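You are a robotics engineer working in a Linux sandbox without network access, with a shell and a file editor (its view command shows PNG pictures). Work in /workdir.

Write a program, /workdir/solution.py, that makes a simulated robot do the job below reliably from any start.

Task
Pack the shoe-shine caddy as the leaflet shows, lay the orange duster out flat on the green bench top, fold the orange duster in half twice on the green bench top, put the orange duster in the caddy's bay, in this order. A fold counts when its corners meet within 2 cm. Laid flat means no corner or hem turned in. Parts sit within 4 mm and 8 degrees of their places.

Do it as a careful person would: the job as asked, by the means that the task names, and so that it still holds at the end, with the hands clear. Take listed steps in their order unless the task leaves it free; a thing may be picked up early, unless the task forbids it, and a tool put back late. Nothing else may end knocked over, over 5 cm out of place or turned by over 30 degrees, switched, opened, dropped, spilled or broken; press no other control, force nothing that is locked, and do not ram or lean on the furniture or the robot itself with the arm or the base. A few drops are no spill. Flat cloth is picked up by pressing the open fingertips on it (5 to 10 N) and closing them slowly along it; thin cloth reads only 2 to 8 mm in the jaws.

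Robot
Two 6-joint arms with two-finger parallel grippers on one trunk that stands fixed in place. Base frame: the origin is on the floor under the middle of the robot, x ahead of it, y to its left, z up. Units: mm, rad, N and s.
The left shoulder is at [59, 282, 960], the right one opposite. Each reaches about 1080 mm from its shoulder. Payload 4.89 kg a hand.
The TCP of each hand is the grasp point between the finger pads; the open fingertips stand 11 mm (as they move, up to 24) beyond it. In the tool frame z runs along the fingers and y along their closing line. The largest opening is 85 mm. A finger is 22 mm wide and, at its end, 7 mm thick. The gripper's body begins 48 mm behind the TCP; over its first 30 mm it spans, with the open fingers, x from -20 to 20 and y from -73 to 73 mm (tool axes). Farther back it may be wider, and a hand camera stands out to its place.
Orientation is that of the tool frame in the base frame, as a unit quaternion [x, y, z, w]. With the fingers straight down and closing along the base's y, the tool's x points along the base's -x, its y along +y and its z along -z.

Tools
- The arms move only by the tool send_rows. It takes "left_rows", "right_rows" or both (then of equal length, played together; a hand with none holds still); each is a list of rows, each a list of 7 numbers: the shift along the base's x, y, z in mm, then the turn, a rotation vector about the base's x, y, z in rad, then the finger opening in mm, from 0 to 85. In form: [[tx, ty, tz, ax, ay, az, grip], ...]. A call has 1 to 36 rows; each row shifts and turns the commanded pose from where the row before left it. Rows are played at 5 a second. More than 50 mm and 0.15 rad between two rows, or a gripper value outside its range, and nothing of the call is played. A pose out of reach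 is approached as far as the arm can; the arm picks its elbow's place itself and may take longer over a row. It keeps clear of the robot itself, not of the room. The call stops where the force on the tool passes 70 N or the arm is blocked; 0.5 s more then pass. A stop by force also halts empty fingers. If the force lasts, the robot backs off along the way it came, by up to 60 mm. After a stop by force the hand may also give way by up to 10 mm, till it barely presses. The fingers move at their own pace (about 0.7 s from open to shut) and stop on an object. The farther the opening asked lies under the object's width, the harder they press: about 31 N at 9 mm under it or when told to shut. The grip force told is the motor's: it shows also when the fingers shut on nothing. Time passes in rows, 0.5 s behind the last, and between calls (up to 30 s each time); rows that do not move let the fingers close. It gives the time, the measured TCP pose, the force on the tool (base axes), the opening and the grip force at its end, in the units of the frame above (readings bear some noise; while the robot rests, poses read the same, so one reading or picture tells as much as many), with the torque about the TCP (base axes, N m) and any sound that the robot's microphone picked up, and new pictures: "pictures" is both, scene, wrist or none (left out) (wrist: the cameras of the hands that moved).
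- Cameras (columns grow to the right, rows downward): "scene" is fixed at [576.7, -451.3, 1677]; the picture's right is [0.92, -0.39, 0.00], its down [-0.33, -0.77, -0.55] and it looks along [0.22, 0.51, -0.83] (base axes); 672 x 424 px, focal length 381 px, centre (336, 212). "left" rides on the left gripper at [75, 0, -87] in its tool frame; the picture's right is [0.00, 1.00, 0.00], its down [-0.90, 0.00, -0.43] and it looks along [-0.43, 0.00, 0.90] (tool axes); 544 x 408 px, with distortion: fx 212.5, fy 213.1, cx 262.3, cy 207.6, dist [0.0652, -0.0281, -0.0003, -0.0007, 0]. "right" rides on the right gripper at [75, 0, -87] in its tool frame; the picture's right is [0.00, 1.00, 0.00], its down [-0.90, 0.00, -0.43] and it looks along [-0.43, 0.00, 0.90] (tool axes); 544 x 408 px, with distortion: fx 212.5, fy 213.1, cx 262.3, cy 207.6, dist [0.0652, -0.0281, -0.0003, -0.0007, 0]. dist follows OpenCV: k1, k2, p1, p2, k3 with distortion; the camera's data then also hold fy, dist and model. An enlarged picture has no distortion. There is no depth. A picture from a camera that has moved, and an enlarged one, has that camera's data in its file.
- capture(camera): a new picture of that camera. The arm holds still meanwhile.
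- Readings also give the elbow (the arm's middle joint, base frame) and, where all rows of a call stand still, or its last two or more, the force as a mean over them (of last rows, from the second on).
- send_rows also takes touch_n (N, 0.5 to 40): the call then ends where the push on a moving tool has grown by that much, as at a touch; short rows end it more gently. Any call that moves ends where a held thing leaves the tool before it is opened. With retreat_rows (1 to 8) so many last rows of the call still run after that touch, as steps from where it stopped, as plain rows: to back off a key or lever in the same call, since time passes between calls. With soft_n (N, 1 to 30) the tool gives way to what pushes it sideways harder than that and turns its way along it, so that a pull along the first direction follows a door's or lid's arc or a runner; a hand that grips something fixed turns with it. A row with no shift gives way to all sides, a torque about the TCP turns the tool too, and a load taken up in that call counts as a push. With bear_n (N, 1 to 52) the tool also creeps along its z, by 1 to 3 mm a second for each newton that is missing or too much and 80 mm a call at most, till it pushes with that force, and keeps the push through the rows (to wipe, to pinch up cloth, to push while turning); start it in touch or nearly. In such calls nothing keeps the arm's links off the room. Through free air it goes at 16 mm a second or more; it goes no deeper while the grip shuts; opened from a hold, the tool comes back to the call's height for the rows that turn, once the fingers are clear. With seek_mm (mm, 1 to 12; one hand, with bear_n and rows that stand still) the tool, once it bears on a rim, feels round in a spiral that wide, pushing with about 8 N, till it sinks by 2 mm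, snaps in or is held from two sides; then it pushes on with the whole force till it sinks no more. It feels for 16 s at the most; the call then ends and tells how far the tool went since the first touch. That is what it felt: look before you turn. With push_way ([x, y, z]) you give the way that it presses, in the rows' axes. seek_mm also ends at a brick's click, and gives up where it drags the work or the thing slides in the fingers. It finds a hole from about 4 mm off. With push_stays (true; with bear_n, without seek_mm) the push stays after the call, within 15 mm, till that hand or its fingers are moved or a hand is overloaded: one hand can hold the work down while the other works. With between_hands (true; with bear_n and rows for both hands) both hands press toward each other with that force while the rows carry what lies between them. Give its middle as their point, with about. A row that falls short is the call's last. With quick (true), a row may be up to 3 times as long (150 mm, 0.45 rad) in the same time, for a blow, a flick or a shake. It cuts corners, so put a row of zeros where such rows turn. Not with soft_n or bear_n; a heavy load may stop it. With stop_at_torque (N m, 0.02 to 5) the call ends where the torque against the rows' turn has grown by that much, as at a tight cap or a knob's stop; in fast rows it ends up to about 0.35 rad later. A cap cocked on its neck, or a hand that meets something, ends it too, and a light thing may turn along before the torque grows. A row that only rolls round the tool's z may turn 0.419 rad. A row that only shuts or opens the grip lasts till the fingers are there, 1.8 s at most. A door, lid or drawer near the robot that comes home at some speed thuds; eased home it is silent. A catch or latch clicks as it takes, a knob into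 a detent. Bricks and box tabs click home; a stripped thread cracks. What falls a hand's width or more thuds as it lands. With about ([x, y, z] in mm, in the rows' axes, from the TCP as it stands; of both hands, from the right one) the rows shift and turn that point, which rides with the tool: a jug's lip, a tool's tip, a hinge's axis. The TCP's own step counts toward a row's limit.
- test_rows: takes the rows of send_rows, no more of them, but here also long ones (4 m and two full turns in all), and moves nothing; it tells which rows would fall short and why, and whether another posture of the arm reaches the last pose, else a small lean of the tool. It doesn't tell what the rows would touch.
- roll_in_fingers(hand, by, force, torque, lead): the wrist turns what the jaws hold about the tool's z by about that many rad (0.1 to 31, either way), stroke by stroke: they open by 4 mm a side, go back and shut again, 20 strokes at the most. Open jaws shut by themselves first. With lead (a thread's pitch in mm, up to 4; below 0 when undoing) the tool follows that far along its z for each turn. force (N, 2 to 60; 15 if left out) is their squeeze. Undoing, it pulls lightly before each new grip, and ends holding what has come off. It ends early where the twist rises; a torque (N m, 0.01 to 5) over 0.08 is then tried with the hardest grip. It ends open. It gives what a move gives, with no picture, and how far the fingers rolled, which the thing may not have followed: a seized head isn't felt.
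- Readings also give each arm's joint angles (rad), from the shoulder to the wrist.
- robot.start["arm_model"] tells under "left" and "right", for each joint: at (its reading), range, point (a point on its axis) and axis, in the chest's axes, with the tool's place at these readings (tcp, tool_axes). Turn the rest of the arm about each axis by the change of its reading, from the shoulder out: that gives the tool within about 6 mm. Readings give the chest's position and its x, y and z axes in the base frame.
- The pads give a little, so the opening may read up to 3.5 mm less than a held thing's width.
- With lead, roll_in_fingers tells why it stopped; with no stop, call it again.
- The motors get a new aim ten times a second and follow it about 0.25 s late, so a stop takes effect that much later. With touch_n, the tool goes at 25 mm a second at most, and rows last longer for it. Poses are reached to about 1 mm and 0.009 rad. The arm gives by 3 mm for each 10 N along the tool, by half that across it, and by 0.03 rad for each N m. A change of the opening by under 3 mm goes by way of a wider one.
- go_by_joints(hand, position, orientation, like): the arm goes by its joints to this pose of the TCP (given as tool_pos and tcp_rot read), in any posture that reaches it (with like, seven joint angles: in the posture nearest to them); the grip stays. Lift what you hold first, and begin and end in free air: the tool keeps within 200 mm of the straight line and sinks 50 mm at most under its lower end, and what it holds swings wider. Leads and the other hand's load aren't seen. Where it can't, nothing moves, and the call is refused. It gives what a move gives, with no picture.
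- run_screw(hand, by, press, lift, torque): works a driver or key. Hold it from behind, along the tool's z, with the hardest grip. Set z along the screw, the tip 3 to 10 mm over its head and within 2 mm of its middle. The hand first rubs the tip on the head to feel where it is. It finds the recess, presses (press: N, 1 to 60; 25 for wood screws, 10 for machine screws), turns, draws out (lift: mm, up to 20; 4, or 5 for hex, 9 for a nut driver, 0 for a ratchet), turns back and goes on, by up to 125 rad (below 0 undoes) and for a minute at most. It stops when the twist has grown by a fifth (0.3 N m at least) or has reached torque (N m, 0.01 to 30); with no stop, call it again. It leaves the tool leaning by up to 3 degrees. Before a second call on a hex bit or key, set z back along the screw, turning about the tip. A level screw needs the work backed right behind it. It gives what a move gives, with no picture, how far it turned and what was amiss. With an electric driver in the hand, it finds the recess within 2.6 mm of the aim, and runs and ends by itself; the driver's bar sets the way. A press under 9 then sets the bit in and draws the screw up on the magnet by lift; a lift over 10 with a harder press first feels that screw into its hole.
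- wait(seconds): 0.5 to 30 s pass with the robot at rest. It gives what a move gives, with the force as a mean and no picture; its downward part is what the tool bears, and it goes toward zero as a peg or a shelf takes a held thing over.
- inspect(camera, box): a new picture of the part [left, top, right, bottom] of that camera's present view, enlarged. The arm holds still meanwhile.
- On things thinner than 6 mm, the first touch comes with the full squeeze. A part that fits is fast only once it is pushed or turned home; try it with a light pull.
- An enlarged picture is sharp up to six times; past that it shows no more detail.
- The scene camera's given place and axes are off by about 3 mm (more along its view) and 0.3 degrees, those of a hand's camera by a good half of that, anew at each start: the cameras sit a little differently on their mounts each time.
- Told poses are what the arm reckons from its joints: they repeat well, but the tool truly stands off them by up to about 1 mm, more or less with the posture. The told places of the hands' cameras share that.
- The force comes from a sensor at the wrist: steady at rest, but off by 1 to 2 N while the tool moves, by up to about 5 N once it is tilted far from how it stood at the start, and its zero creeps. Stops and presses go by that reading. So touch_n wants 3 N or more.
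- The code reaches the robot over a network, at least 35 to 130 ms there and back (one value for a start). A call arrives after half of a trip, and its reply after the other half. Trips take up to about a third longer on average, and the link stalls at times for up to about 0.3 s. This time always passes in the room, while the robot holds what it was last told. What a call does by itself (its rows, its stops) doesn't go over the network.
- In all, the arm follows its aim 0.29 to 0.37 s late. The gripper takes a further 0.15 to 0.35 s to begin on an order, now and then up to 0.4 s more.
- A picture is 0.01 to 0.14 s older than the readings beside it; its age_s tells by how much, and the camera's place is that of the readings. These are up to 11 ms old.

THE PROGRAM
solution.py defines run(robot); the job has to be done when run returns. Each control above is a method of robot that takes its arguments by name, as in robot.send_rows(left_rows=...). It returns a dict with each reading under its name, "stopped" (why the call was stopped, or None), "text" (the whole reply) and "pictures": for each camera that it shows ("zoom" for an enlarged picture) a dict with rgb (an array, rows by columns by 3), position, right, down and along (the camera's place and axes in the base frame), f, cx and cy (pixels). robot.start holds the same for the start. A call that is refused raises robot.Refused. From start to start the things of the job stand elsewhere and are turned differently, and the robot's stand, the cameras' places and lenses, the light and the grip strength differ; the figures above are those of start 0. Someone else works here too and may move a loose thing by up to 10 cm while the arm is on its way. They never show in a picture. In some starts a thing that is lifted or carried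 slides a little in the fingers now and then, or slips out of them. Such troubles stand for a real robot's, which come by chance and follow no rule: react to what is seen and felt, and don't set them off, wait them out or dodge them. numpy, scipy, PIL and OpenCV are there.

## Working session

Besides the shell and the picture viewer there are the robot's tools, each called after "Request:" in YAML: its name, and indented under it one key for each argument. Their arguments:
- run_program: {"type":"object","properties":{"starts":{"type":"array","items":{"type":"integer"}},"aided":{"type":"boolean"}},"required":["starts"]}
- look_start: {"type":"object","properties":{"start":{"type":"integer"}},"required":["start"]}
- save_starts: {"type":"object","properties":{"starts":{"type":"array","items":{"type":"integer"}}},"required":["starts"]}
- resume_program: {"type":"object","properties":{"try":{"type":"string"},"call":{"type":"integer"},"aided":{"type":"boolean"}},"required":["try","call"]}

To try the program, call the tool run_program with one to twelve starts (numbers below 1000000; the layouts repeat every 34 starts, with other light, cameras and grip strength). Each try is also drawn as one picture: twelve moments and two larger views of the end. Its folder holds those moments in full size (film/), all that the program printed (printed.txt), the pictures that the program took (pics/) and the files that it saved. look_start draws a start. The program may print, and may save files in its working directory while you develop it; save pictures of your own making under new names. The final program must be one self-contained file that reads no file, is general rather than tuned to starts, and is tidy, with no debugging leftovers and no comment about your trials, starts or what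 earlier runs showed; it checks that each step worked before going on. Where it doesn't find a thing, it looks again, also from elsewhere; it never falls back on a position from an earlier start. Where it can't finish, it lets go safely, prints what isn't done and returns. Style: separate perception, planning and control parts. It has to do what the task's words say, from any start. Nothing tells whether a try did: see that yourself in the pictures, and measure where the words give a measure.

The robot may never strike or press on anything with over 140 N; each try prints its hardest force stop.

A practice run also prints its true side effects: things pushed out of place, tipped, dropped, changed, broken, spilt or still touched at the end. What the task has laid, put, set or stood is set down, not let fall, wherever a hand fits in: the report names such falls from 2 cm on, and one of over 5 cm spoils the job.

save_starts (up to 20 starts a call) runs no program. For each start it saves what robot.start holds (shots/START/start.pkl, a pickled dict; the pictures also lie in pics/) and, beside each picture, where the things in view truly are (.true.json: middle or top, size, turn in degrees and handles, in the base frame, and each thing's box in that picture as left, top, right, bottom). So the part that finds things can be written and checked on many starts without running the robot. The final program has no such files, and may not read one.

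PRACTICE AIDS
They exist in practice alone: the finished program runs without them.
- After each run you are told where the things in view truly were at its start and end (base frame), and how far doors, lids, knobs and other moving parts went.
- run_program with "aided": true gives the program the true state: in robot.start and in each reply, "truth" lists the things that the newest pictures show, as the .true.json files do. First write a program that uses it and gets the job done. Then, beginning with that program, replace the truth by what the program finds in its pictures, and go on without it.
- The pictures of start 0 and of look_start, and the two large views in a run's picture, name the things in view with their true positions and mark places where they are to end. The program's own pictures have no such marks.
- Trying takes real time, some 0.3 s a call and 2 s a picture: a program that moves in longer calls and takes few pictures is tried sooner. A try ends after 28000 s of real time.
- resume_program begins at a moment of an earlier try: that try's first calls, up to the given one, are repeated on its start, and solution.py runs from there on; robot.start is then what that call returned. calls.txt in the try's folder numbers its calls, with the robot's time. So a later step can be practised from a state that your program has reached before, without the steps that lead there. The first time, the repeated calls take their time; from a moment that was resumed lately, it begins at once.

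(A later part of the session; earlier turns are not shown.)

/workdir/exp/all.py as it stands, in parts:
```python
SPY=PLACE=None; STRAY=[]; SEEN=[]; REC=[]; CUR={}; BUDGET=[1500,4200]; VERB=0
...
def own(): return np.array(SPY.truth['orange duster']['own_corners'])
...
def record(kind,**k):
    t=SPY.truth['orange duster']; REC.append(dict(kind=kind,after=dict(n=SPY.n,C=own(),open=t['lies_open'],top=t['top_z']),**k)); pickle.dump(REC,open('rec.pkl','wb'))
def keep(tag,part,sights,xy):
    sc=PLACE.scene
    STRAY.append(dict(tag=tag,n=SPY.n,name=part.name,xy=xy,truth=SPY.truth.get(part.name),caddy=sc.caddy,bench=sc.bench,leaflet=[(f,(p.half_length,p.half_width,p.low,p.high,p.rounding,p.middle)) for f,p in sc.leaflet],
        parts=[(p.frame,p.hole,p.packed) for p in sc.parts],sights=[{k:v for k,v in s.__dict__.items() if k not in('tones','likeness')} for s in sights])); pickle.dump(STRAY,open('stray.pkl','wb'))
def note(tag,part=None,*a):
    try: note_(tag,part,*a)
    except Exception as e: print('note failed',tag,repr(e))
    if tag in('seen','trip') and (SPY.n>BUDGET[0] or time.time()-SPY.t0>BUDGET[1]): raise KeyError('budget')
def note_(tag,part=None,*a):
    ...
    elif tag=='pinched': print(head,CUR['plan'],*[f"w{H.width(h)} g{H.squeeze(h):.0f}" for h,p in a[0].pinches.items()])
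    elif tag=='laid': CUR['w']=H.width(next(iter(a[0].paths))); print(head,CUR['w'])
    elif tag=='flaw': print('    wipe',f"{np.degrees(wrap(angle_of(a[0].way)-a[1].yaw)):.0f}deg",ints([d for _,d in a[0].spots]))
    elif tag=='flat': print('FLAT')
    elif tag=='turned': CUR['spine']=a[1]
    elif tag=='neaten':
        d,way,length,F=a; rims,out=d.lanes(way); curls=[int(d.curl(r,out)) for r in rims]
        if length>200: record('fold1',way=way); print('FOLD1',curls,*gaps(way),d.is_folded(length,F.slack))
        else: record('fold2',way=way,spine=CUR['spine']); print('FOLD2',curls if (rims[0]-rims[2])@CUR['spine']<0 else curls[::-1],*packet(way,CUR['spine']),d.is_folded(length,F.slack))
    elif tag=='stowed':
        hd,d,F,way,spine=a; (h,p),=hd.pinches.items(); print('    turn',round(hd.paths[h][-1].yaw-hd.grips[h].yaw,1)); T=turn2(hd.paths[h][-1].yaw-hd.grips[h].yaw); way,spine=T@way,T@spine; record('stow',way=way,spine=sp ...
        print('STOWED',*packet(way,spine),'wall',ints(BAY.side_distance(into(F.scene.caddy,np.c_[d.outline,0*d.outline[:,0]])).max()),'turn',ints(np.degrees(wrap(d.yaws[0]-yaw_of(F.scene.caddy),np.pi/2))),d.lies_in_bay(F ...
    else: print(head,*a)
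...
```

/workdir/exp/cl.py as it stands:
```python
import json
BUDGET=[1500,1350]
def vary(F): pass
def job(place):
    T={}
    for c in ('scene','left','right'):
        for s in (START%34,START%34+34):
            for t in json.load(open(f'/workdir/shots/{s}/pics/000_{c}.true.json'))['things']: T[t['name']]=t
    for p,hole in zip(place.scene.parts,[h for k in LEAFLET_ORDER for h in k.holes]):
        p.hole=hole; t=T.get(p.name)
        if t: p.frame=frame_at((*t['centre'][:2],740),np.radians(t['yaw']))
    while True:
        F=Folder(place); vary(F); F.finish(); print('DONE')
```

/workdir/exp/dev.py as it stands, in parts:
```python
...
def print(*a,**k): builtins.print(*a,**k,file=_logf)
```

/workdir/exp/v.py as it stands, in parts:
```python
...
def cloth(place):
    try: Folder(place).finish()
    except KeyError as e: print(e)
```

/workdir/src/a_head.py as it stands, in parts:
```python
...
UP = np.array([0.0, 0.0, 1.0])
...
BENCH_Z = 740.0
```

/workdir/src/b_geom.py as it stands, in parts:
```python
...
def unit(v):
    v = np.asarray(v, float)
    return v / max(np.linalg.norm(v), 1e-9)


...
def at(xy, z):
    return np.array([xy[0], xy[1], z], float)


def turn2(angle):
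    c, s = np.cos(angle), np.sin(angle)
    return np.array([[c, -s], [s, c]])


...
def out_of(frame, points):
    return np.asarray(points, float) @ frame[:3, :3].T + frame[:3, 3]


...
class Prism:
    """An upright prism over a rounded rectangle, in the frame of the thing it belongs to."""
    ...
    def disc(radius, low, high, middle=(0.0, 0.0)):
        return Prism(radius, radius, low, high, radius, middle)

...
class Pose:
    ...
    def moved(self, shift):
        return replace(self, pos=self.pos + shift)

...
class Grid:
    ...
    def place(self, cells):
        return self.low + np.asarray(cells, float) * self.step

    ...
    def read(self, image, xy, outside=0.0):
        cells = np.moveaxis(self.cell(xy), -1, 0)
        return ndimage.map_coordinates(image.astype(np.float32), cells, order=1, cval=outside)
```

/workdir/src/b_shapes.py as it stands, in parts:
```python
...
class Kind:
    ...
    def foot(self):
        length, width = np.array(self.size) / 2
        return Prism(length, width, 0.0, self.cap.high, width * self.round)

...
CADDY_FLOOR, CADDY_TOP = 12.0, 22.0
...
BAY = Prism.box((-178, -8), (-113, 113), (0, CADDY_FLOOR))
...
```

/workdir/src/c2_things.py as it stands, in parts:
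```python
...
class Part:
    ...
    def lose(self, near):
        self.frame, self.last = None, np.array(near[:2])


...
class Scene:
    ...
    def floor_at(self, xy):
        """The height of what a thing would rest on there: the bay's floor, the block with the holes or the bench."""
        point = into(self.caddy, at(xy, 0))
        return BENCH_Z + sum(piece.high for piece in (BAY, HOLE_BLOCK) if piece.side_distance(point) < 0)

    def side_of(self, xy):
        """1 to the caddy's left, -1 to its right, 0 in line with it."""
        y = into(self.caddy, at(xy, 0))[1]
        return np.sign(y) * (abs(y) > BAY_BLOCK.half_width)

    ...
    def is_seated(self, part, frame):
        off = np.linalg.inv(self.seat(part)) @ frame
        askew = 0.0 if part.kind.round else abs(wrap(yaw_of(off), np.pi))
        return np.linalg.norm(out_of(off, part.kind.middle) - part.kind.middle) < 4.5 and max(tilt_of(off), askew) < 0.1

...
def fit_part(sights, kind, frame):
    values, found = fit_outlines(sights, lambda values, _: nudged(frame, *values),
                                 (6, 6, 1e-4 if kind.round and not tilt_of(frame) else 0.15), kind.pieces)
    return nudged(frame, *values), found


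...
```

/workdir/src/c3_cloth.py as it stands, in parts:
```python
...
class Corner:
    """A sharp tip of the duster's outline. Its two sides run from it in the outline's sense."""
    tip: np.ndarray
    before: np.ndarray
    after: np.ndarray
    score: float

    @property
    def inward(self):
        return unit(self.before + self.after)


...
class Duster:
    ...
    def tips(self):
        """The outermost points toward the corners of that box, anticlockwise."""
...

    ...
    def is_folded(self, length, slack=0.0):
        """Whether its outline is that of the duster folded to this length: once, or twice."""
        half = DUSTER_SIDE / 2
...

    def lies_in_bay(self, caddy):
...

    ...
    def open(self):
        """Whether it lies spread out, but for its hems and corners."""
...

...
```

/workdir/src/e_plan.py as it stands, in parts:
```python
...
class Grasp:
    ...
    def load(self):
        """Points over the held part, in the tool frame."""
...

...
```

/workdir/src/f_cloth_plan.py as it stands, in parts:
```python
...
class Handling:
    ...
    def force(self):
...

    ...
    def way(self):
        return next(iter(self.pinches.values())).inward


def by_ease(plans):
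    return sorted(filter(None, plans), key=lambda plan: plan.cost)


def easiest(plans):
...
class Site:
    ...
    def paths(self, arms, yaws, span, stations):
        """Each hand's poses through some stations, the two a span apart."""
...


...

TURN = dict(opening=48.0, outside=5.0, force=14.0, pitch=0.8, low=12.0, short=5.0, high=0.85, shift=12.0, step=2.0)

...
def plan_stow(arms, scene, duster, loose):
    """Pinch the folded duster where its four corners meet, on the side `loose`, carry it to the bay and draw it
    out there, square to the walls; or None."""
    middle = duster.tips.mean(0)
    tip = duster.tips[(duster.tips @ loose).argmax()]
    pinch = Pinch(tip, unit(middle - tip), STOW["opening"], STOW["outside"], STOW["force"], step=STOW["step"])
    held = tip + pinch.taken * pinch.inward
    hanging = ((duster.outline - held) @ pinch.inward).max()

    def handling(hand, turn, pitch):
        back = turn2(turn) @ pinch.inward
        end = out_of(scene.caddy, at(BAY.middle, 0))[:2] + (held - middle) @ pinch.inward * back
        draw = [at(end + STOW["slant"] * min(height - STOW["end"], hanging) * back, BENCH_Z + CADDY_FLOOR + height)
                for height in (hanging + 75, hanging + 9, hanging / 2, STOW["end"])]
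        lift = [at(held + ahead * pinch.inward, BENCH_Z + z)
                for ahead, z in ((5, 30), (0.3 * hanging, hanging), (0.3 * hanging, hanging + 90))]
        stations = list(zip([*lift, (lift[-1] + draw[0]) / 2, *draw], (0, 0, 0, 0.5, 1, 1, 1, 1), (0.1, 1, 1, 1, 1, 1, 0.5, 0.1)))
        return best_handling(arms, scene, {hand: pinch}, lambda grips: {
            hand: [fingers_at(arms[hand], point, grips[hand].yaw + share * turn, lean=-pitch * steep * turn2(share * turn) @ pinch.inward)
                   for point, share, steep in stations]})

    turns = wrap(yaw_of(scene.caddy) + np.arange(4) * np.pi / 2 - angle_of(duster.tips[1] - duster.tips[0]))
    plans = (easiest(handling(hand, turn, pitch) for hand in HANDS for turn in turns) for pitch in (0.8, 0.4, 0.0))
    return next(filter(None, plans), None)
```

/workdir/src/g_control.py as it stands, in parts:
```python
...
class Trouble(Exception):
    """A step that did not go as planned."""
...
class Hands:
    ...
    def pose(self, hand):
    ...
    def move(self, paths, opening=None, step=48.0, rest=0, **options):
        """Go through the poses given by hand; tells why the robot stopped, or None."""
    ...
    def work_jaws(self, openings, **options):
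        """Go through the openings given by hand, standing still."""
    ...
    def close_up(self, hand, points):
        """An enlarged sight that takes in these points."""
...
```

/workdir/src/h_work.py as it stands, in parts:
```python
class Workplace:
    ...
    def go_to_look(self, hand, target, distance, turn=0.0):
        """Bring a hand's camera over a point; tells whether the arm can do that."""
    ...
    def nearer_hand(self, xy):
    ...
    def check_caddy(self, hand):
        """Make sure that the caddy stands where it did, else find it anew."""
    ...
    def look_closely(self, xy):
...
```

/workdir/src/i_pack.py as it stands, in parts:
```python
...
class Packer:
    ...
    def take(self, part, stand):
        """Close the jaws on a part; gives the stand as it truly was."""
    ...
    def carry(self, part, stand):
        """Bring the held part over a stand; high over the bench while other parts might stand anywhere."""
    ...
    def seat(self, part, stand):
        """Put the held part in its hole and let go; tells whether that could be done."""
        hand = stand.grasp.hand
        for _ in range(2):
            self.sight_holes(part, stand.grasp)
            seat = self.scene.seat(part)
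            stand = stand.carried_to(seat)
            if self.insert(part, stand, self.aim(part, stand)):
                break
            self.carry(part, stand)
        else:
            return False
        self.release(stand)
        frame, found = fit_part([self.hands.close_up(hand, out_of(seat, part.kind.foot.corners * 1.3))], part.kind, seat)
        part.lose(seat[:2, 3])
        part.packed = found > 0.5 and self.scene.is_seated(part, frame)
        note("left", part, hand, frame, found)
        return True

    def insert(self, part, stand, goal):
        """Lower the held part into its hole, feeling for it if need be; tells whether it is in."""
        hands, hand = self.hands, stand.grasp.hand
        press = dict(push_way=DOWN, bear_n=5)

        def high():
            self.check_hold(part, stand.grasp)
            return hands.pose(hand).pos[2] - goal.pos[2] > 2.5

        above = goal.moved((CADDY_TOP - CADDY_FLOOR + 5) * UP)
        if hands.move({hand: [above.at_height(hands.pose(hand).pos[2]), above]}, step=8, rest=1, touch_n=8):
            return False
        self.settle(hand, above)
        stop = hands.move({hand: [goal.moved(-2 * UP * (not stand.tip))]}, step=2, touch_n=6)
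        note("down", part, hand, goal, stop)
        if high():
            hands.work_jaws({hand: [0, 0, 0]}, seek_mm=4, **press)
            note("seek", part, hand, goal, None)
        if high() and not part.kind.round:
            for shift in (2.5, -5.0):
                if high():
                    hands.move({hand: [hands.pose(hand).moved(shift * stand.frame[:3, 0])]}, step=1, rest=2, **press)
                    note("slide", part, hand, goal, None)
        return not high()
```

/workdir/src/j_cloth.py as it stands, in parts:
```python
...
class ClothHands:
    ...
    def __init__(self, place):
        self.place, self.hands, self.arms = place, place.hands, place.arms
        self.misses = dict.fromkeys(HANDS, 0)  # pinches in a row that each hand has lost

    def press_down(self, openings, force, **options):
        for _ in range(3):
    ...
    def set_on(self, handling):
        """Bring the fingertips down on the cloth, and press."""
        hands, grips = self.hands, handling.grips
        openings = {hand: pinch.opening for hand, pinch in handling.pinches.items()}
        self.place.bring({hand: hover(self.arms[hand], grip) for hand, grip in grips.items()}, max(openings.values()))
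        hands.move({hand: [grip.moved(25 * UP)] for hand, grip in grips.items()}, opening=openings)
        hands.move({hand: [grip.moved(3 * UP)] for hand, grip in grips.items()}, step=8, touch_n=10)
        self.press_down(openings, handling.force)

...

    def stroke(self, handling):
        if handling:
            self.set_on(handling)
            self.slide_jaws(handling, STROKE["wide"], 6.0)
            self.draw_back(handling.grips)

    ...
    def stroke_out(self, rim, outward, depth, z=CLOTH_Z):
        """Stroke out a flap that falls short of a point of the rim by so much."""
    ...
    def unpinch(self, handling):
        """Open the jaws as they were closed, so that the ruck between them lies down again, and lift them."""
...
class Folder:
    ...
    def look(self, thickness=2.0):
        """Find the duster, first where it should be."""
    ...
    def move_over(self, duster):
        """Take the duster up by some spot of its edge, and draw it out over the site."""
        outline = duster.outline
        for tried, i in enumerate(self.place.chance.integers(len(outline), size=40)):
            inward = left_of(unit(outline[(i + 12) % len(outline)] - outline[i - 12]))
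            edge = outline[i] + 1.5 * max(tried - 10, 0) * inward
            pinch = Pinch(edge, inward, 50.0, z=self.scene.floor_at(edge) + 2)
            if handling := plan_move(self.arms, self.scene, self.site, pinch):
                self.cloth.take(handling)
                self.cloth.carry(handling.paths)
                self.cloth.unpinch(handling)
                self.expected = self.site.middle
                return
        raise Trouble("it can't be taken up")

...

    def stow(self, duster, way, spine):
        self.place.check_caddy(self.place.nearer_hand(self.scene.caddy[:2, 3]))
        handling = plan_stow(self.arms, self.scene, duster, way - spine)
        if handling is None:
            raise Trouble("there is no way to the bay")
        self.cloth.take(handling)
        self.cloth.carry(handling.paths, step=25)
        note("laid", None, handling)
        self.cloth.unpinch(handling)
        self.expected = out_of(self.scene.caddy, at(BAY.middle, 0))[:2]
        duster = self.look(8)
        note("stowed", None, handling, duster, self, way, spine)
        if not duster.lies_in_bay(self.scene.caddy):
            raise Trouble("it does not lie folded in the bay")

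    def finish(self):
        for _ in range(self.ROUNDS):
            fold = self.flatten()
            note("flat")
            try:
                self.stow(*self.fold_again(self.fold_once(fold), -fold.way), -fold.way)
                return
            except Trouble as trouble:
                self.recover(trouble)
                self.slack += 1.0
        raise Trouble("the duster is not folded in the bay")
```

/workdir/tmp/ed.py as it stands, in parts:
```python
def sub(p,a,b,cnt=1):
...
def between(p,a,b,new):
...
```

```bash
cd /workdir/tmp; python3 - <<'E'
from ed import *
sub('src/f_cloth_plan.py','TURN = dict(opening=48.0, outside=5.0, force=14.0, pitch=0.8, low=12.0, short=5.0, high=0.85, shift=12.0, step=2.0)','TURN = dict(opening=54.0, outside=5.0, force=14.0, pitch=0.8, low=12.0, short=2.0, high=0.85, shift=-18.0, step=2.0)')
between('src/j_cloth.py','    def stow(self','    def finish','''    def stow(self, duster, way, spine):
        """Lay the folded duster in the bay, and stroke down the corner that it was held by."""
        self.place.check_caddy(self.place.nearer_hand(self.scene.caddy[:2, 3]))
        handling = plan_stow(self.arms, self.scene, duster, way - spine)
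        if handling is None:
            raise Trouble("there is no way to the bay")
        self.cloth.take(handling)
        self.cloth.carry(handling.paths, step=25)
        note("laid", None, handling)
        self.cloth.unpinch(handling)
        self.expected = out_of(self.scene.caddy, at(BAY.middle, 0))[:2]
        duster = self.look(8)
        note("stowed", None, handling, duster, self, way, spine)
        loose = -turn2(handling.turn) @ handling.way
        if duster.lies_in_bay(self.scene.caddy):
            self.cloth.stroke_out(duster.tip_toward(loose) - 5 * loose, loose, 0, BENCH_Z + CADDY_FLOOR + 10)
            duster = self.look(8)
            note("stowed", None, handling, duster, self, way, spine)
        if not duster.lies_in_bay(self.scene.caddy):
            raise Trouble("it does not lie folded in the bay")

''')
sub('src/f_cloth_plan.py','''        return next(iter(self.pinches.values())).inward
''','''        return next(iter(self.pinches.values())).inward

    @property
    def turn(self):
        hand = next(iter(self.grips))
        return self.paths[hand][-1].yaw - self.grips[hand].yaw
''')
sub('src/f_cloth_plan.py','tip = duster.tips[(duster.tips @ loose).argmax()]','tip = duster.tip_toward(loose)')
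sub('src/c3_cloth.py','''    @property
    def sides(self):''','''    def tip_toward(self, way):
        return self.tips[(self.tips @ way).argmax()]

    @property
    def sides(self):''')
sub('src/j_cloth.py','''        outline = duster.outline
        for tried''','''        outline = duster.outline
        if not self.scene.side_of(duster.middle):
            self.place.check_caddy(self.place.nearer_hand(duster.middle))
        for tried''')
sub('src/j_cloth.py','''                self.cloth.take(handling)
                self.cloth.carry(handling.paths)
                self.cloth.unpinch(handling)
''','''                self.cloth.take(handling)
                self.cloth.weigh(handling)
                self.cloth.carry(handling.paths)
                self.cloth.unpinch(handling)
''')
sub('src/j_cloth.py','''    def stroke(self, handling):''','''    def weigh(self, handling):
        """Lift a little, and let go again if more than cloth hangs from the jaws."""
        hands, (hand,) = self.hands, handling.grips
        low = hands.pose(hand)
        hands.move({hand: [low.moved(12 * UP)]}, step=6, rest=3)
        note("weighed", None, hands.force(hand) - self.unloaded[hand])
        if np.linalg.norm(hands.force(hand) - self.unloaded[hand]) > 3.5:
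            hands.move({hand: [low.moved(2 * UP)]}, step=5)
            hands.work_jaws({hand: [40, 40]})
            raise Trouble("the jaws caught something else with it")

    def stroke(self, handling):''')
sub('src/j_cloth.py','''        hands.move({hand: [grip.moved(25 * UP)] for hand, grip in grips.items()}, opening=openings)
''','''        hands.move({hand: [grip.moved(25 * UP)] for hand, grip in grips.items()}, opening=openings, rest=2)
        self.unloaded = {hand: hands.force(hand) for hand in grips}
''')
sub('src/j_cloth.py','''that each hand has lost
''','''that each hand has lost
        self.unloaded = {}  # the force on each hand before it last came down
''')
between('src/i_pack.py','''        frame, found = fit_part([self.hands.close_up(hand, out_of(seat''','''    def insert''','''        self.check_seat(part, hand)
        return True

    def check_seat(self, part, hand):
        """See whether a part that has just been let go sits in its hole; if in doubt, from several sides."""
        seat = self.scene.seat(part)
        part.lose(seat[:2, 3])
        sights = [self.hands.close_up(hand, out_of(seat, part.kind.foot.corners * 1.3))]
        frame, found = fit_part(sights, part.kind, seat)
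        if found < 0.5:
            frame, found = fit_part(sights + self.place.look_closely(seat[:2, 3]), part.kind, seat)
        part.packed = found > 0.4 and self.scene.is_seated(part, frame)
        note("left", part, hand, frame, found)

''')
s=open('/workdir/exp/all.py').read()
s=s.replace("print('FOLD2',curls if","closeup(F,d,way-CUR['spine'],'fold2') if d.is_folded(length,F.slack) and max(curls)<14 else 0; print('FOLD2',curls if")
s=s.replace("record('stow',way=way,spine=spine)\n","record('stow',way=way,spine=spine); closeup(F,d,way-spine,'stow')\n")
s=s.replace("def keep(","""def closeup(F,d,loose,kind):
    tip=d.tip_toward(loose); z=F.scene.floor_at(d.middle); h=F.place.nearer_hand(tip)
    if F.place.go_to_look(h,tip-15*unit(loose),270):
        F.hands.close_up(h,Prism.disc(62,z,z+20,tuple(tip-25*unit(loose))).corners); REC[-1]['close']=dict(n=SPY.n,C=own(),mount=F.hands.mounts[h],z=z); pickle.dump(REC,open('rec.pkl','wb'))
def keep(""")
open('/workdir/exp/all.py','w').write(s)
E
cd /workdir; ./mk.sh exp/all.py exp/cl.py; cd tmp; timeout 500 python3 site2.py 1 2 5 7 11 15 17; grep -n "mean force" ../runs/098_start205/calls.txt | head -2; python3 - <<'E'
import pickle
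H=pickle.load(open('/workdir/runs/098_start205/hist.pkl','rb'))
print([ [k for k in h[3] if 'mean' in k] for h in H[20:40]])
E
```

```text
DUPLICATE {'job'}
built
1 [630   0] site [560 340] -0.25 2s move ('left', array([-59, -99])) f1 [-0.97  0.25] f2 ['right'] [0.25 0.97] 0.5 stow left turn -2.9 0.7 2s
2 [930 100] site [810 365] -0.5 1s move ('left', array([-60, -99])) f1 [-0.88  0.48] f2 ['left'] [0.48 0.88] 0.6 stow left turn -2.6 0.7 1s
5 [880  50] site [760 315] -0.5 1s move ('left', array([-60, -99])) f1 [-0.88  0.48] f2 ['left'] [0.48 0.88] 0.6 stow left turn -2.6 0.7 1s
7 [830  50] site [710 315] -0.5 2s move ('left', array([-60, -99])) f1 [-0.88  0.48] f2 ['left'] [0.48 0.88] 0.6 stow left turn -2.6 0.7 1s
11 [980   0] site [835 240] -0.25 1s move ('left', array([ -60, -100])) f1 [ 0.97 -0.25] f2 ['left'] [0.25 0.97] 1.0 stow left turn -2.9 1.3 1s
15 [930  50] site [810 315] -0.5 1s move ('left', array([-60, -99])) f1 [-0.88  0.48] f2 ['left'] [0.48 0.88] 0.6 stow left turn -2.6 0.7 1s
17 [780 150] site [660 415] -0.5 2s move ('left', array([-60, -99])) f1 [-0.88  0.48] f2 ['left'] [0.48 0.88] 0.6 stow left turn -2.6 0.7 1s
[[], [], [], [], [], [], [], [], ['left_mean force', 'right_mean force'], [], ['left_mean force', 'right_mean force'], ['left_mean force', 'right_mean force'], [], ['left_mean force', 'right_mean force'], ['left_mean force', 'right_mean force'], ['left_mean force', 'right_mean force'], [], [], [], []]
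```

Request:
run_program:
  starts: [239,240,241,242,243,244,245,247,248,249,252,254]
  aided: true

```text
start 239: the program ran to its end; ended at 779 s after 324 calls; force stops 0; side effects: none; picture: runs/105_start239/film.png
truly, at the start (base frame, mm): black wax tin middle [676.0, -276.0, 753.0], turned 169.0 degrees; brown wax tin middle [339.0, -584.0, 753.0], turned 58.0 degrees; cream wax tin middle [659.0, -384.0, 753.0], turned 124.0 degrees; black dauber middle [540.0, -263.0, 768.0], turned -1.0 degrees; brown dauber middle [447.0, -262.0, 768.0], turned -107.0 degrees; cream dauber middle [614.0, -275.0, 768.0], turned 22.0 degrees; blue cream pot middle [555.0, -454.0, 763.0], turned -143.0 degrees; red cream pot middle [333.0, -419.0, 763.0], turned -132.0 degrees; black buffing brush middle [359.0, -298.0, 758.0], turned 46.0 degrees; brown buffing brush middle [423.0, -402.0, 758.0], turned 7.0 degrees; orange duster middle [448.0, 146.0, 758.0], its own corners [[555.0, 169.0, 784.0], [494.0, 78.0, 742.0], [459.0, 97.0, 761.0], [400.0, 258.0, 747.0]], 30% lying open; green bench top top [630.0, 0.0, 740.0], turned -90.0 degrees; caddy's bay top [402.0, -110.0, 752.0], turned -90.0 degrees; shoe-shine caddy middle [495.0, -110.0, 758.0], turned -90.0 degrees; leaflet middle [841.0, -81.0, 873.0], turned -87.0 degrees
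truly, at the end (base frame, mm): black wax tin middle [676.0, -276.0, 753.0], turned 169.0 degrees; brown wax tin middle [339.0, -584.0, 753.0], turned 58.0 degrees; cream wax tin middle [659.0, -384.0, 753.0], turned 124.0 degrees; black dauber middle [540.0, -263.0, 768.0], turned -1.0 degrees; brown dauber middle [447.0, -262.0, 768.0], turned -107.0 degrees; cream dauber middle [614.0, -275.0, 768.0], turned 22.0 degrees; blue cream pot middle [555.0, -454.0, 763.0], turned -143.0 degrees; red cream pot middle [333.0, -419.0, 763.0], turned -132.0 degrees; black buffing brush middle [359.0, -298.0, 758.0], turned 46.0 degrees; brown buffing brush middle [423.0, -402.0, 758.0], turned 7.0 degrees; orange duster middle [419.0, 303.0, 755.0], its own corners [[508.0, 437.0, 741.0], [429.0, 241.0, 773.0], [447.0, 247.0, 770.0], [443.0, 239.0, 757.0]], 25% lying open; green bench top top [630.0, 0.0, 740.0], turned -90.0 degrees; caddy's bay top [402.0, -110.0, 752.0], turned -90.0 degrees

start 240: the program ran to its end; ended at 858 s after 356 calls; force stops 0; side effects: none; picture: runs/105_start240/film.png
truly, at the start (base frame, mm): black wax tin middle [794.0, -361.0, 753.0], turned -137.0 degrees; brown wax tin middle [656.0, -253.0, 753.0], turned -10.0 degrees; cream wax tin middle [1048.0, -280.0, 753.0], turned -107.0 degrees; black dauber middle [892.0, -260.0, 768.0], turned 122.0 degrees; brown dauber middle [695.0, -321.0, 768.0], turned 143.0 degrees; cream dauber middle [676.0, -435.0, 768.0], turned 160.0 degrees; blue cream pot middle [750.0, -490.0, 763.0], turned -116.0 degrees; red cream pot middle [625.0, -330.0, 763.0], turned 87.0 degrees; black buffing brush middle [774.0, -265.0, 758.0], turned 3.0 degrees; brown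 buffing brush middle [920.0, -413.0, 758.0], turned 37.0 degrees; orange duster middle [789.0, 240.0, 755.0], its own corners [[868.0, 307.0, 745.0], [864.0, 228.0, 741.0], [800.0, 119.0, 774.0], [672.0, 299.0, 745.0]], 37% lying open; green bench top top [930.0, 100.0, 740.0], turned -90.0 degrees; caddy's bay top [702.0, -10.0, 752.0], turned -90.0 degrees
truly, at the end (base frame, mm): black wax tin middle [794.0, -361.0, 753.0], turned -137.0 degrees; brown wax tin middle [656.0, -253.0, 753.0], turned -10.0 degrees; cream wax tin middle [1048.0, -280.0, 753.0], turned -107.0 degrees; black dauber middle [892.0, -260.0, 768.0], turned 122.0 degrees; brown dauber middle [695.0, -321.0, 768.0], turned 143.0 degrees; cream dauber middle [676.0, -435.0, 768.0], turned 160.0 degrees; blue cream pot middle [750.0, -490.0, 763.0], turned -116.0 degrees; red cream pot middle [625.0, -330.0, 763.0], turned 87.0 degrees; black buffing brush middle [774.0, -265.0, 758.0], turned 3.0 degrees; brown buffing brush middle [920.0, -413.0, 758.0], turned 37.0 degrees; orange duster middle [717.0, 413.0, 743.0], its own corners [[598.0, 332.0, 755.0], [591.0, 331.0, 752.0], [727.0, 564.0, 749.0], [748.0, 557.0, 754.0]], 52% lying open; green bench top top [930.0, 100.0, 740.0], turned -90.0 degrees; caddy's bay top [702.0, -10.0, 752.0], turned -90.0 degrees

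start 241: the program ran to its end; ended at 846 s after 357 calls; force stops 0; side effects: none; picture: runs/105_start241/film.png
truly, at the start (base frame, mm): black wax tin middle [530.0, -331.0, 753.0], turned -113.0 degrees; brown wax tin middle [489.0, -243.0, 753.0], turned -152.0 degrees; cream wax tin middle [780.0, -351.0, 753.0], turned -39.0 degrees; black dauber middle [509.0, -400.0, 768.0], turned -33.0 degrees; brown dauber middle [599.0, -345.0, 768.0], turned 76.0 degrees; cream dauber middle [649.0, -281.0, 768.0], turned -24.0 degrees; blue cream pot middle [873.0, -359.0, 763.0], turned 9.0 degrees; red cream pot middle [530.0, -493.0, 763.0], turned 97.0 degrees; black buffing brush middle [811.0, -261.0, 758.0], turned 173.0 degrees; brown buffing brush middle [662.0, -497.0, 758.0], turned 102.0 degrees; orange duster middle [575.0, 272.0, 760.0], its own corners [[664.0, 312.0, 752.0], [645.0, 230.0, 742.0], [611.0, 240.0, 766.0], [478.0, 357.0, 741.0]], 28% lying open; green bench top top [780.0, 50.0, 740.0], turned -90.0 degrees; caddy's bay top [552.0, -60.0, 752.0], turned -90.0 degrees; shoe-shine caddy middle [645.0, -60.0, 758.0], turned -90.0 degrees
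truly, at the end (base frame, mm): black wax tin middle [530.0, -331.0, 753.0], turned -113.0 degrees; brown wax tin middle [489.0, -243.0, 753.0], turned -152.0 degrees; cream wax tin middle [780.0, -351.0, 753.0], turned -39.0 degrees; black dauber middle [509.0, -400.0, 768.0], turned -33.0 degrees; brown dauber middle [599.0, -345.0, 768.0], turned 76.0 degrees; cream dauber middle [649.0, -281.0, 768.0], turned -24.0 degrees; blue cream pot middle [873.0, -359.0, 763.0], turned 9.0 degrees; red cream pot middle [530.0, -493.0, 763.0], turned 97.0 degrees; black buffing brush middle [811.0, -261.0, 758.0], turned 173.0 degrees; brown buffing brush middle [662.0, -497.0, 758.0], turned 102.0 degrees; orange duster middle [597.0, 315.0, 742.0], its own corners [[670.0, 136.0, 741.0], [460.0, 259.0, 757.0], [523.0, 491.0, 741.0], [759.0, 386.0, 751.0]], 97% lying open; green bench top top [780.0, 50.0, 740.0], turned -90.0 degrees; caddy's bay top [552.0, -60.0, 752.0], turned -90.0 degrees

start 242: the program ran to its end; ended at 883 s after 355 calls; force stops 0; side effects: none; picture: runs/105_start242/film.png
truly, at the start (base frame, mm): black wax tin middle [537.0, -234.0, 753.0], turned -76.0 degrees; brown wax tin middle [432.0, -182.0, 753.0], turned -95.0 degrees; cream wax tin middle [706.0, -188.0, 753.0], turned -79.0 degrees; black dauber middle [473.0, -276.0, 768.0], turned 114.0 degrees; brown dauber middle [429.0, -257.0, 768.0], turned 0.0 degrees; cream dauber middle [871.0, -229.0, 768.0], turned 145.0 degrees; blue cream pot middle [538.0, -308.0, 763.0], turned 33.0 degrees; red cream pot middle [456.0, -363.0, 763.0], turned -6.0 degrees; black buffing brush middle [798.0, -309.0, 758.0], turned -176.0 degrees; brown buffing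 brush middle [572.0, -427.0, 758.0], turned 36.0 degrees; orange duster middle [626.0, 339.0, 758.0], its own corners [[654.0, 450.0, 741.0], [696.0, 309.0, 748.0], [659.0, 290.0, 766.0], [533.0, 413.0, 746.0]], 30% lying open; green bench top top [730.0, 100.0, 740.0], turned -90.0 degrees; caddy's bay top [502.0, -10.0, 752.0], turned -90.0 degrees; shoe-shine caddy middle [595.0, -10.0, 758.0], turned -90.0 degrees; leaflet middle [926.0, 59.0, 873.0], turned -85.0 degrees
truly, at the end (base frame, mm): black wax tin middle [537.0, -234.0, 753.0], turned -76.0 degrees; brown wax tin middle [432.0, -182.0, 753.0], turned -95.0 degrees; cream wax tin middle [706.0, -188.0, 753.0], turned -79.0 degrees; black dauber middle [473.0, -276.0, 768.0], turned 114.0 degrees; brown dauber middle [429.0, -257.0, 768.0], turned 0.0 degrees; cream dauber middle [871.0, -229.0, 768.0], turned 145.0 degrees; blue cream pot middle [538.0, -308.0, 763.0], turned 33.0 degrees; red cream pot middle [456.0, -363.0, 763.0], turned -6.0 degrees; black buffing brush middle [798.0, -309.0, 758.0], turned -176.0 degrees; brown buffing brush middle [572.0, -427.0, 758.0], turned 36.0 degrees; orange duster middle [559.0, 340.0, 742.0], its own corners [[650.0, 171.0, 742.0], [399.0, 257.0, 750.0], [467.0, 512.0, 750.0], [720.0, 431.0, 746.0]], 99% lying open; green bench top top [730.0, 100.0, 740.0], turned -90.0 degrees; caddy's bay top [502.0, -10.0, 752.0], turned -90.0 degrees

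start 243: the program ran to its end; ended at 937 s after 427 calls; force stops 0; side effects: none; picture: runs/105_start243/film.png
truly, at the start (base frame, mm): black wax tin middle [740.0, -289.0, 753.0], turned 111.0 degrees; brown wax tin middle [632.0, -232.0, 753.0], turned 25.0 degrees; cream wax tin middle [611.0, -493.0, 753.0], turned 99.0 degrees; black dauber middle [674.0, -337.0, 768.0], turned 60.0 degrees; brown dauber middle [763.0, -493.0, 768.0], turned -91.0 degrees; cream dauber middle [735.0, -379.0, 768.0], turned -154.0 degrees; blue cream pot middle [852.0, -232.0, 763.0], turned 149.0 degrees; red cream pot middle [542.0, -401.0, 763.0], turned -84.0 degrees; black buffing brush middle [617.0, -370.0, 758.0], turned -85.0 degrees; brown buffing brush middle [945.0, -428.0, 758.0], turned 100.0 degrees; orange duster middle [729.0, 315.0, 752.0], its own corners [[827.0, 404.0, 741.0], [786.0, 267.0, 741.0], [663.0, 199.0, 750.0], [670.0, 431.0, 745.0]], 44% lying open; green bench top top [880.0, 50.0, 740.0], turned -90.0 degrees; caddy's bay top [652.0, -60.0, 752.0], turned -90.0 degrees; shoe-shine caddy middle [745.0, -60.0, 758.0], turned -90.0 degrees
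truly, at the end (base frame, mm): black wax tin middle [740.0, -289.0, 753.0], turned 111.0 degrees; brown wax tin middle [632.0, -232.0, 753.0], turned 25.0 degrees; cream wax tin middle [611.0, -493.0, 753.0], turned 99.0 degrees; black dauber middle [674.0, -337.0, 768.0], turned 60.0 degrees; brown dauber middle [763.0, -493.0, 768.0], turned -91.0 degrees; cream dauber middle [735.0, -379.0, 768.0], turned -154.0 degrees; blue cream pot middle [852.0, -232.0, 763.0], turned 149.0 degrees; red cream pot middle [542.0, -401.0, 763.0], turned -84.0 degrees; black buffing brush middle [617.0, -370.0, 758.0], turned -85.0 degrees; brown buffing brush middle [945.0, -428.0, 758.0], turned 100.0 degrees; orange duster middle [746.0, 326.0, 742.0], its own corners [[560.0, 270.0, 746.0], [696.0, 510.0, 741.0], [934.0, 382.0, 748.0], [787.0, 168.0, 772.0]], 100% lying open; green bench top top [880.0, 50.0, 740.0], turned -90.0 degrees; caddy's bay top [652.0, -60.0, 752.0], turned -90.0 degrees

start 244: the program ran to its end; ended at 884 s after 380 calls; force stops 1, the hardest at 70 N; side effects: none; picture: runs/105_start244/film.png
truly, at the start (base frame, mm): black wax tin middle [541.0, -407.0, 753.0], turned 0.0 degrees; brown wax tin middle [321.0, -197.0, 753.0], turned -96.0 degrees; cream wax tin middle [453.0, -200.0, 753.0], turned 91.0 degrees; black dauber middle [378.0, -348.0, 768.0], turned -117.0 degrees; brown dauber middle [462.0, -143.0, 768.0], turned 77.0 degrees; cream dauber middle [436.0, -319.0, 768.0], turned -95.0 degrees; blue cream pot middle [248.0, -230.0, 763.0], turned 117.0 degrees; red cream pot middle [378.0, -288.0, 763.0], turned 116.0 degrees; black buffing brush middle [673.0, -194.0, 758.0], turned -9.0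 degrees; brown buffing brush middle [601.0, -296.0, 758.0], turned 10.0 degrees; orange duster middle [396.0, 398.0, 759.0], its own corners [[453.0, 488.0, 749.0], [436.0, 341.0, 742.0], [419.0, 346.0, 741.0], [330.0, 493.0, 741.0]], 26% lying open; green bench top top [580.0, 150.0, 740.0], turned -90.0 degrees; caddy's bay top [352.0, 40.0, 752.0], turned -90.0 degrees; leaflet middle [798.0, 157.0, 873.0], turned -91.0 degrees; shoe-shine caddy middle [445.0, 40.0, 758.0], turned -90.0 degrees
truly, at the end (base frame, mm): black wax tin middle [541.0, -407.0, 753.0], turned 0.0 degrees; brown wax tin middle [321.0, -197.0, 753.0], turned -96.0 degrees; cream wax tin middle [453.0, -200.0, 753.0], turned 91.0 degrees; black dauber middle [378.0, -348.0, 768.0], turned -117.0 degrees; brown dauber middle [462.0, -143.0, 768.0], turned 77.0 degrees; cream dauber middle [436.0, -319.0, 768.0], turned -95.0 degrees; blue cream pot middle [248.0, -230.0, 763.0], turned 117.0 degrees; red cream pot middle [378.0, -288.0, 763.0], turned 116.0 degrees; black buffing brush middle [673.0, -194.0, 758.0], turned -9.0 degrees; brown buffing brush middle [601.0, -296.0, 758.0], turned 10.0 degrees; orange duster middle [504.0, 351.0, 742.0], its own corners [[387.0, 195.0, 743.0], [646.0, 238.0, 753.0], [621.0, 503.0, 746.0], [378.0, 447.0, 753.0]], 98% lying open; green bench top top [580.0, 150.0, 740.0], turned -90.0 degrees; caddy's bay top [352.0, 40.0, 752.0], turned -90.0 degrees; leaflet middle [798.0, 157.0, 873.0], turned -91.0 degrees; shoe-shine caddy middle [445.0, 40.0, 758.0], turned -90.0 degrees

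start 245: the program ran to its end; ended at 810 s after 347 calls; force stops 0; side effects: none; picture: runs/105_start245/film.png
truly, at the start (base frame, mm): black wax tin middle [837.0, -463.0, 753.0], turned -159.0 degrees; brown wax tin middle [562.0, -348.0, 753.0], turned -112.0 degrees; cream wax tin middle [734.0, -258.0, 753.0], turned 116.0 degrees; black dauber middle [832.0, -368.0, 768.0], turned 126.0 degrees; brown dauber middle [544.0, -481.0, 768.0], turned -160.0 degrees; cream dauber middle [617.0, -239.0, 768.0], turned 125.0 degrees; blue cream pot middle [700.0, -456.0, 763.0], turned 93.0 degrees; red cream pot middle [538.0, -425.0, 763.0], turned 82.0 degrees; black buffing brush middle [820.0, -282.0, 758.0], turned -72.0 degrees; brown buffing brush middle [895.0, -339.0, 758.0], turned -90.0 degrees; orange duster middle [666.0, 179.0, 759.0], its own corners [[754.0, 207.0, 745.0], [728.0, 145.0, 742.0], [691.0, 134.0, 754.0], [583.0, 270.0, 750.0]], 30% lying open; green bench top top [830.0, 50.0, 740.0], turned -90.0 degrees; caddy's bay top [602.0, -60.0, 752.0], turned -90.0 degrees; shoe-shine caddy middle [695.0, -60.0, 758.0], turned -90.0 degrees
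truly, at the end (base frame, mm): black wax tin middle [837.0, -463.0, 753.0], turned -159.0 degrees; brown wax tin middle [562.0, -348.0, 753.0], turned -112.0 degrees; cream wax tin middle [734.0, -258.0, 753.0], turned 116.0 degrees; black dauber middle [832.0, -368.0, 768.0], turned 126.0 degrees; brown dauber middle [544.0, -481.0, 768.0], turned -160.0 degrees; cream dauber middle [617.0, -239.0, 768.0], turned 125.0 degrees; blue cream pot middle [700.0, -456.0, 763.0], turned 93.0 degrees; red cream pot middle [538.0, -425.0, 763.0], turned 82.0 degrees; black buffing brush middle [820.0, -282.0, 758.0], turned -72.0 degrees; brown buffing brush middle [895.0, -339.0, 758.0], turned -90.0 degrees; orange duster middle [646.0, 300.0, 742.0], its own corners [[734.0, 137.0, 756.0], [795.0, 376.0, 741.0], [558.0, 471.0, 742.0], [509.0, 228.0, 757.0]], 98% lying open; green bench top top [830.0, 50.0, 740.0], turned -90.0 degrees; caddy's bay top [602.0, -60.0, 752.0], turned -90.0 degrees

start 247: the program ran to its end; ended at 887 s after 365 calls; force stops 1, the hardest at 70 N; side effects: none; picture: runs/105_start247/film.png
truly, at the start (base frame, mm): black wax tin middle [546.0, -185.0, 753.0], turned -19.0 degrees; brown wax tin middle [401.0, -226.0, 753.0], turned -3.0 degrees; cream wax tin middle [392.0, -349.0, 753.0], turned -175.0 degrees; black dauber middle [556.0, -292.0, 768.0], turned -146.0 degrees; brown dauber middle [363.0, -470.0, 768.0], turned 45.0 degrees; cream dauber middle [355.0, -418.0, 768.0], turned 136.0 degrees; blue cream pot middle [501.0, -452.0, 763.0], turned -22.0 degrees; red cream pot middle [304.0, -349.0, 763.0], turned -15.0 degrees; black buffing brush middle [659.0, -194.0, 758.0], turned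 90.0 degrees; brown buffing brush middle [658.0, -369.0, 758.0], turned 150.0 degrees; orange duster middle [512.0, 252.0, 758.0], its own corners [[578.0, 350.0, 768.0], [575.0, 195.0, 741.0], [539.0, 190.0, 741.0], [408.0, 297.0, 755.0]], 29% lying open; green bench top top [630.0, 100.0, 740.0], turned -90.0 degrees; caddy's bay top [402.0, -10.0, 752.0], turned -90.0 degrees; leaflet middle [839.0, -85.0, 873.0], turned -80.0 degrees; shoe-shine caddy middle [495.0, -10.0, 758.0], turned -90.0 degrees
truly, at the end (base frame, mm): black wax tin middle [546.0, -185.0, 753.0], turned -19.0 degrees; brown wax tin middle [401.0, -226.0, 753.0], turned -3.0 degrees; cream wax tin middle [392.0, -349.0, 753.0], turned -175.0 degrees; black dauber middle [556.0, -292.0, 768.0], turned -146.0 degrees; brown dauber middle [363.0, -470.0, 768.0], turned 45.0 degrees; cream dauber middle [355.0, -418.0, 768.0], turned 136.0 degrees; blue cream pot middle [501.0, -452.0, 763.0], turned -22.0 degrees; red cream pot middle [304.0, -349.0, 763.0], turned -15.0 degrees; black buffing brush middle [659.0, -194.0, 758.0], turned 90.0 degrees; brown buffing brush middle [658.0, -369.0, 758.0], turned 150.0 degrees; orange duster middle [528.0, 391.0, 742.0], its own corners [[673.0, 515.0, 752.0], [432.0, 505.0, 741.0], [380.0, 274.0, 751.0], [643.0, 244.0, 754.0]], 98% lying open; green bench top top [630.0, 100.0, 740.0], turned -90.0 degrees; caddy's bay top [402.0, -10.0, 752.0], turned -90.0 degrees

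start 248: the program ran to its end; ended at 836 s after 360 calls; force stops 0; side effects: none; picture: runs/105_start248/film.png
truly, at the start (base frame, mm): black wax tin middle [805.0, -442.0, 753.0], turned 154.0 degrees; brown wax tin middle [693.0, -393.0, 753.0], turned 144.0 degrees; cream wax tin middle [698.0, -171.0, 753.0], turned 87.0 degrees; black dauber middle [673.0, -299.0, 768.0], turned 36.0 degrees; brown dauber middle [613.0, -183.0, 768.0], turned 88.0 degrees; cream dauber middle [884.0, -366.0, 768.0], turned 140.0 degrees; blue cream pot middle [558.0, -225.0, 763.0], turned -58.0 degrees; red cream pot middle [620.0, -315.0, 763.0], turned -85.0 degrees; black buffing brush middle [796.0, -203.0, 758.0], turned -148.0 degrees; brown buffing brush middle [771.0, -303.0, 758.0], turned -15.0 degrees; orange duster middle [632.0, 310.0, 759.0], its own corners [[712.0, 373.0, 754.0], [700.0, 288.0, 753.0], [634.0, 184.0, 744.0], [522.0, 362.0, 748.0]], 34% lying open; green bench top top [830.0, 100.0, 740.0], turned -90.0 degrees; caddy's bay top [602.0, -10.0, 752.0], turned -90.0 degrees; shoe-shine caddy middle [695.0, -10.0, 758.0], turned -90.0 degrees
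truly, at the end (base frame, mm): black wax tin middle [805.0, -442.0, 753.0], turned 154.0 degrees; brown wax tin middle [693.0, -393.0, 753.0], turned 144.0 degrees; cream wax tin middle [698.0, -171.0, 753.0], turned 87.0 degrees; black dauber middle [673.0, -299.0, 768.0], turned 36.0 degrees; brown dauber middle [613.0, -183.0, 768.0], turned 88.0 degrees; cream dauber middle [885.0, -366.0, 768.0], turned 139.0 degrees; blue cream pot middle [558.0, -225.0, 763.0], turned -58.0 degrees; red cream pot middle [620.0, -315.0, 763.0], turned -85.0 degrees; black buffing brush middle [796.0, -203.0, 758.0], turned -148.0 degrees; brown buffing brush middle [771.0, -303.0, 758.0], turned -15.0 degrees; orange duster middle [629.0, 416.0, 746.0], its own corners [[766.0, 409.0, 749.0], [559.0, 284.0, 741.0], [633.0, 329.0, 757.0], [725.0, 550.0, 750.0]], 55% lying open; green bench top top [830.0, 100.0, 740.0], turned -90.0 degrees; caddy's bay top [602.0, -10.0, 752.0], turned -90.0 degrees

start 249: the program ran to its end; ended at 892 s after 394 calls; force stops 0; side effects: none; picture: runs/105_start249/film.png
truly, at the start (base frame, mm): black wax tin middle [814.0, -286.0, 753.0], turned 88.0 degrees; brown wax tin middle [756.0, -408.0, 753.0], turned 71.0 degrees; cream wax tin middle [889.0, -453.0, 753.0], turned 163.0 degrees; black dauber middle [679.0, -552.0, 768.0], turned 163.0 degrees; brown dauber middle [677.0, -342.0, 768.0], turned -52.0 degrees; cream dauber middle [713.0, -487.0, 768.0], turned 85.0 degrees; blue cream pot middle [837.0, -374.0, 763.0], turned -173.0 degrees; red cream pot middle [761.0, -508.0, 763.0], turned 84.0 degrees; black buffing brush middle [949.0, -284.0, 758.0], turned 31.0 degrees; brown buffing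 brush middle [1066.0, -384.0, 758.0], turned 42.0 degrees; orange duster middle [775.0, 156.0, 757.0], its own corners [[875.0, 199.0, 761.0], [830.0, 110.0, 745.0], [753.0, 41.0, 746.0], [697.0, 244.0, 748.0]], 33% lying open; green bench top top [980.0, 0.0, 740.0], turned -90.0 degrees; caddy's bay top [752.0, -110.0, 752.0], turned -90.0 degrees; shoe-shine caddy middle [845.0, -110.0, 758.0], turned -90.0 degrees
truly, at the end (base frame, mm): black wax tin middle [814.0, -286.0, 753.0], turned 88.0 degrees; brown wax tin middle [756.0, -408.0, 753.0], turned 71.0 degrees; cream wax tin middle [889.0, -453.0, 753.0], turned 163.0 degrees; black dauber middle [679.0, -552.0, 768.0], turned 163.0 degrees; brown dauber middle [677.0, -342.0, 768.0], turned -52.0 degrees; cream dauber middle [713.0, -487.0, 768.0], turned 85.0 degrees; blue cream pot middle [837.0, -374.0, 763.0], turned -173.0 degrees; red cream pot middle [761.0, -508.0, 763.0], turned 84.0 degrees; black buffing brush middle [949.0, -284.0, 758.0], turned 31.0 degrees; brown buffing brush middle [1066.0, -384.0, 758.0], turned 42.0 degrees; orange duster middle [825.0, 193.0, 753.0], its own corners [[888.0, 167.0, 742.0], [743.0, 282.0, 742.0], [769.0, 182.0, 745.0], [959.0, 151.0, 749.0]], 40% lying open; green bench top top [980.0, 0.0, 740.0], turned -90.0 degrees; caddy's bay top [752.0, -110.0, 752.0], turned -90.0 degrees

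start 252: the program ran to its end; ended at 920 s after 393 calls; force stops 0; side effects: none; picture: runs/105_start252/film.png
truly, at the start (base frame, mm): black wax tin middle [772.0, -452.0, 753.0], turned 7.0 degrees; brown wax tin middle [766.0, -220.0, 753.0], turned 71.0 degrees; cream wax tin middle [607.0, -198.0, 753.0], turned 31.0 degrees; black dauber middle [727.0, -289.0, 768.0], turned -101.0 degrees; brown dauber middle [872.0, -284.0, 768.0], turned -83.0 degrees; cream dauber middle [853.0, -212.0, 768.0], turned -161.0 degrees; blue cream pot middle [654.0, -440.0, 763.0], turned -34.0 degrees; red cream pot middle [626.0, -353.0, 763.0], turned -97.0 degrees; black buffing brush middle [611.0, -279.0, 758.0], turned -179.0 degrees; brown buffing brush middle [828.0, -356.0, 758.0], turned 14.0 degrees; orange duster middle [736.0, 262.0, 757.0], its own corners [[823.0, 265.0, 753.0], [790.0, 205.0, 742.0], [697.0, 152.0, 743.0], [683.0, 374.0, 747.0]], 36% lying open; green bench top top [880.0, 100.0, 740.0], turned -90.0 degrees; caddy's bay top [652.0, -10.0, 752.0], turned -90.0 degrees; shoe-shine caddy middle [745.0, -10.0, 758.0], turned -90.0 degrees
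truly, at the end (base frame, mm): black wax tin middle [772.0, -452.0, 753.0], turned 7.0 degrees; brown wax tin middle [766.0, -220.0, 753.0], turned 71.0 degrees; cream wax tin middle [607.0, -198.0, 753.0], turned 31.0 degrees; black dauber middle [727.0, -289.0, 768.0], turned -101.0 degrees; brown dauber middle [872.0, -284.0, 768.0], turned -83.0 degrees; cream dauber middle [853.0, -212.0, 768.0], turned -161.0 degrees; blue cream pot middle [654.0, -440.0, 763.0], turned -34.0 degrees; red cream pot middle [626.0, -353.0, 763.0], turned -97.0 degrees; black buffing brush middle [611.0, -279.0, 758.0], turned -179.0 degrees; brown buffing brush middle [828.0, -356.0, 758.0], turned 14.0 degrees; orange duster middle [682.0, 400.0, 743.0], its own corners [[838.0, 466.0, 741.0], [685.0, 240.0, 741.0], [549.0, 329.0, 743.0], [678.0, 558.0, 743.0]], 72% lying open; green bench top top [880.0, 100.0, 740.0], turned -90.0 degrees; caddy's bay top [652.0, -10.0, 752.0], turned -90.0 degrees

start 254: the program ran to its end; ended at 845 s after 346 calls; force stops 0; side effects: none; picture: runs/105_start254/film.png
truly, at the start (base frame, mm): black wax tin middle [558.0, -310.0, 753.0], turned -147.0 degrees; brown wax tin middle [468.0, -278.0, 753.0], turned -145.0 degrees; cream wax tin middle [649.0, -283.0, 753.0], turned -93.0 degrees; black dauber middle [627.0, -374.0, 768.0], turned 23.0 degrees; brown dauber middle [612.0, -218.0, 768.0], turned 55.0 degrees; cream dauber middle [477.0, -494.0, 768.0], turned -131.0 degrees; blue cream pot middle [669.0, -432.0, 763.0], turned -80.0 degrees; red cream pot middle [486.0, -404.0, 763.0], turned -3.0 degrees; black buffing brush middle [795.0, -263.0, 758.0], turned 119.0 degrees; brown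 buffing brush middle [784.0, -387.0, 758.0], turned 134.0 degrees; orange duster middle [644.0, 205.0, 761.0], its own corners [[726.0, 199.0, 760.0], [686.0, 145.0, 742.0], [649.0, 154.0, 748.0], [606.0, 304.0, 741.0]], 26% lying open; green bench top top [780.0, 50.0, 740.0], turned -90.0 degrees; caddy's bay top [552.0, -60.0, 752.0], turned -90.0 degrees; shoe-shine caddy middle [645.0, -60.0, 758.0], turned -90.0 degrees; leaflet middle [966.0, -138.0, 873.0], turned -87.0 degrees
truly, at the end (base frame, mm): black wax tin middle [558.0, -310.0, 753.0], turned -147.0 degrees; brown wax tin middle [468.0, -278.0, 753.0], turned -145.0 degrees; cream wax tin middle [649.0, -283.0, 753.0], turned -93.0 degrees; black dauber middle [627.0, -374.0, 768.0], turned 23.0 degrees; brown dauber middle [612.0, -218.0, 768.0], turned 55.0 degrees; cream dauber middle [477.0, -494.0, 768.0], turned -131.0 degrees; blue cream pot middle [669.0, -432.0, 763.0], turned -80.0 degrees; red cream pot middle [486.0, -404.0, 763.0], turned -3.0 degrees; black buffing brush middle [795.0, -263.0, 758.0], turned 119.0 degrees; brown buffing brush middle [784.0, -387.0, 758.0], turned 134.0 degrees; orange duster middle [582.0, 278.0, 744.0], its own corners [[560.0, 441.0, 747.0], [492.0, 196.0, 743.0], [637.0, 103.0, 741.0], [751.0, 349.0, 741.0]], 81% lying open; green bench top top [780.0, 50.0, 740.0], turned -90.0 degrees; caddy's bay top [552.0, -60.0, 752.0], turned -90.0 degrees
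```

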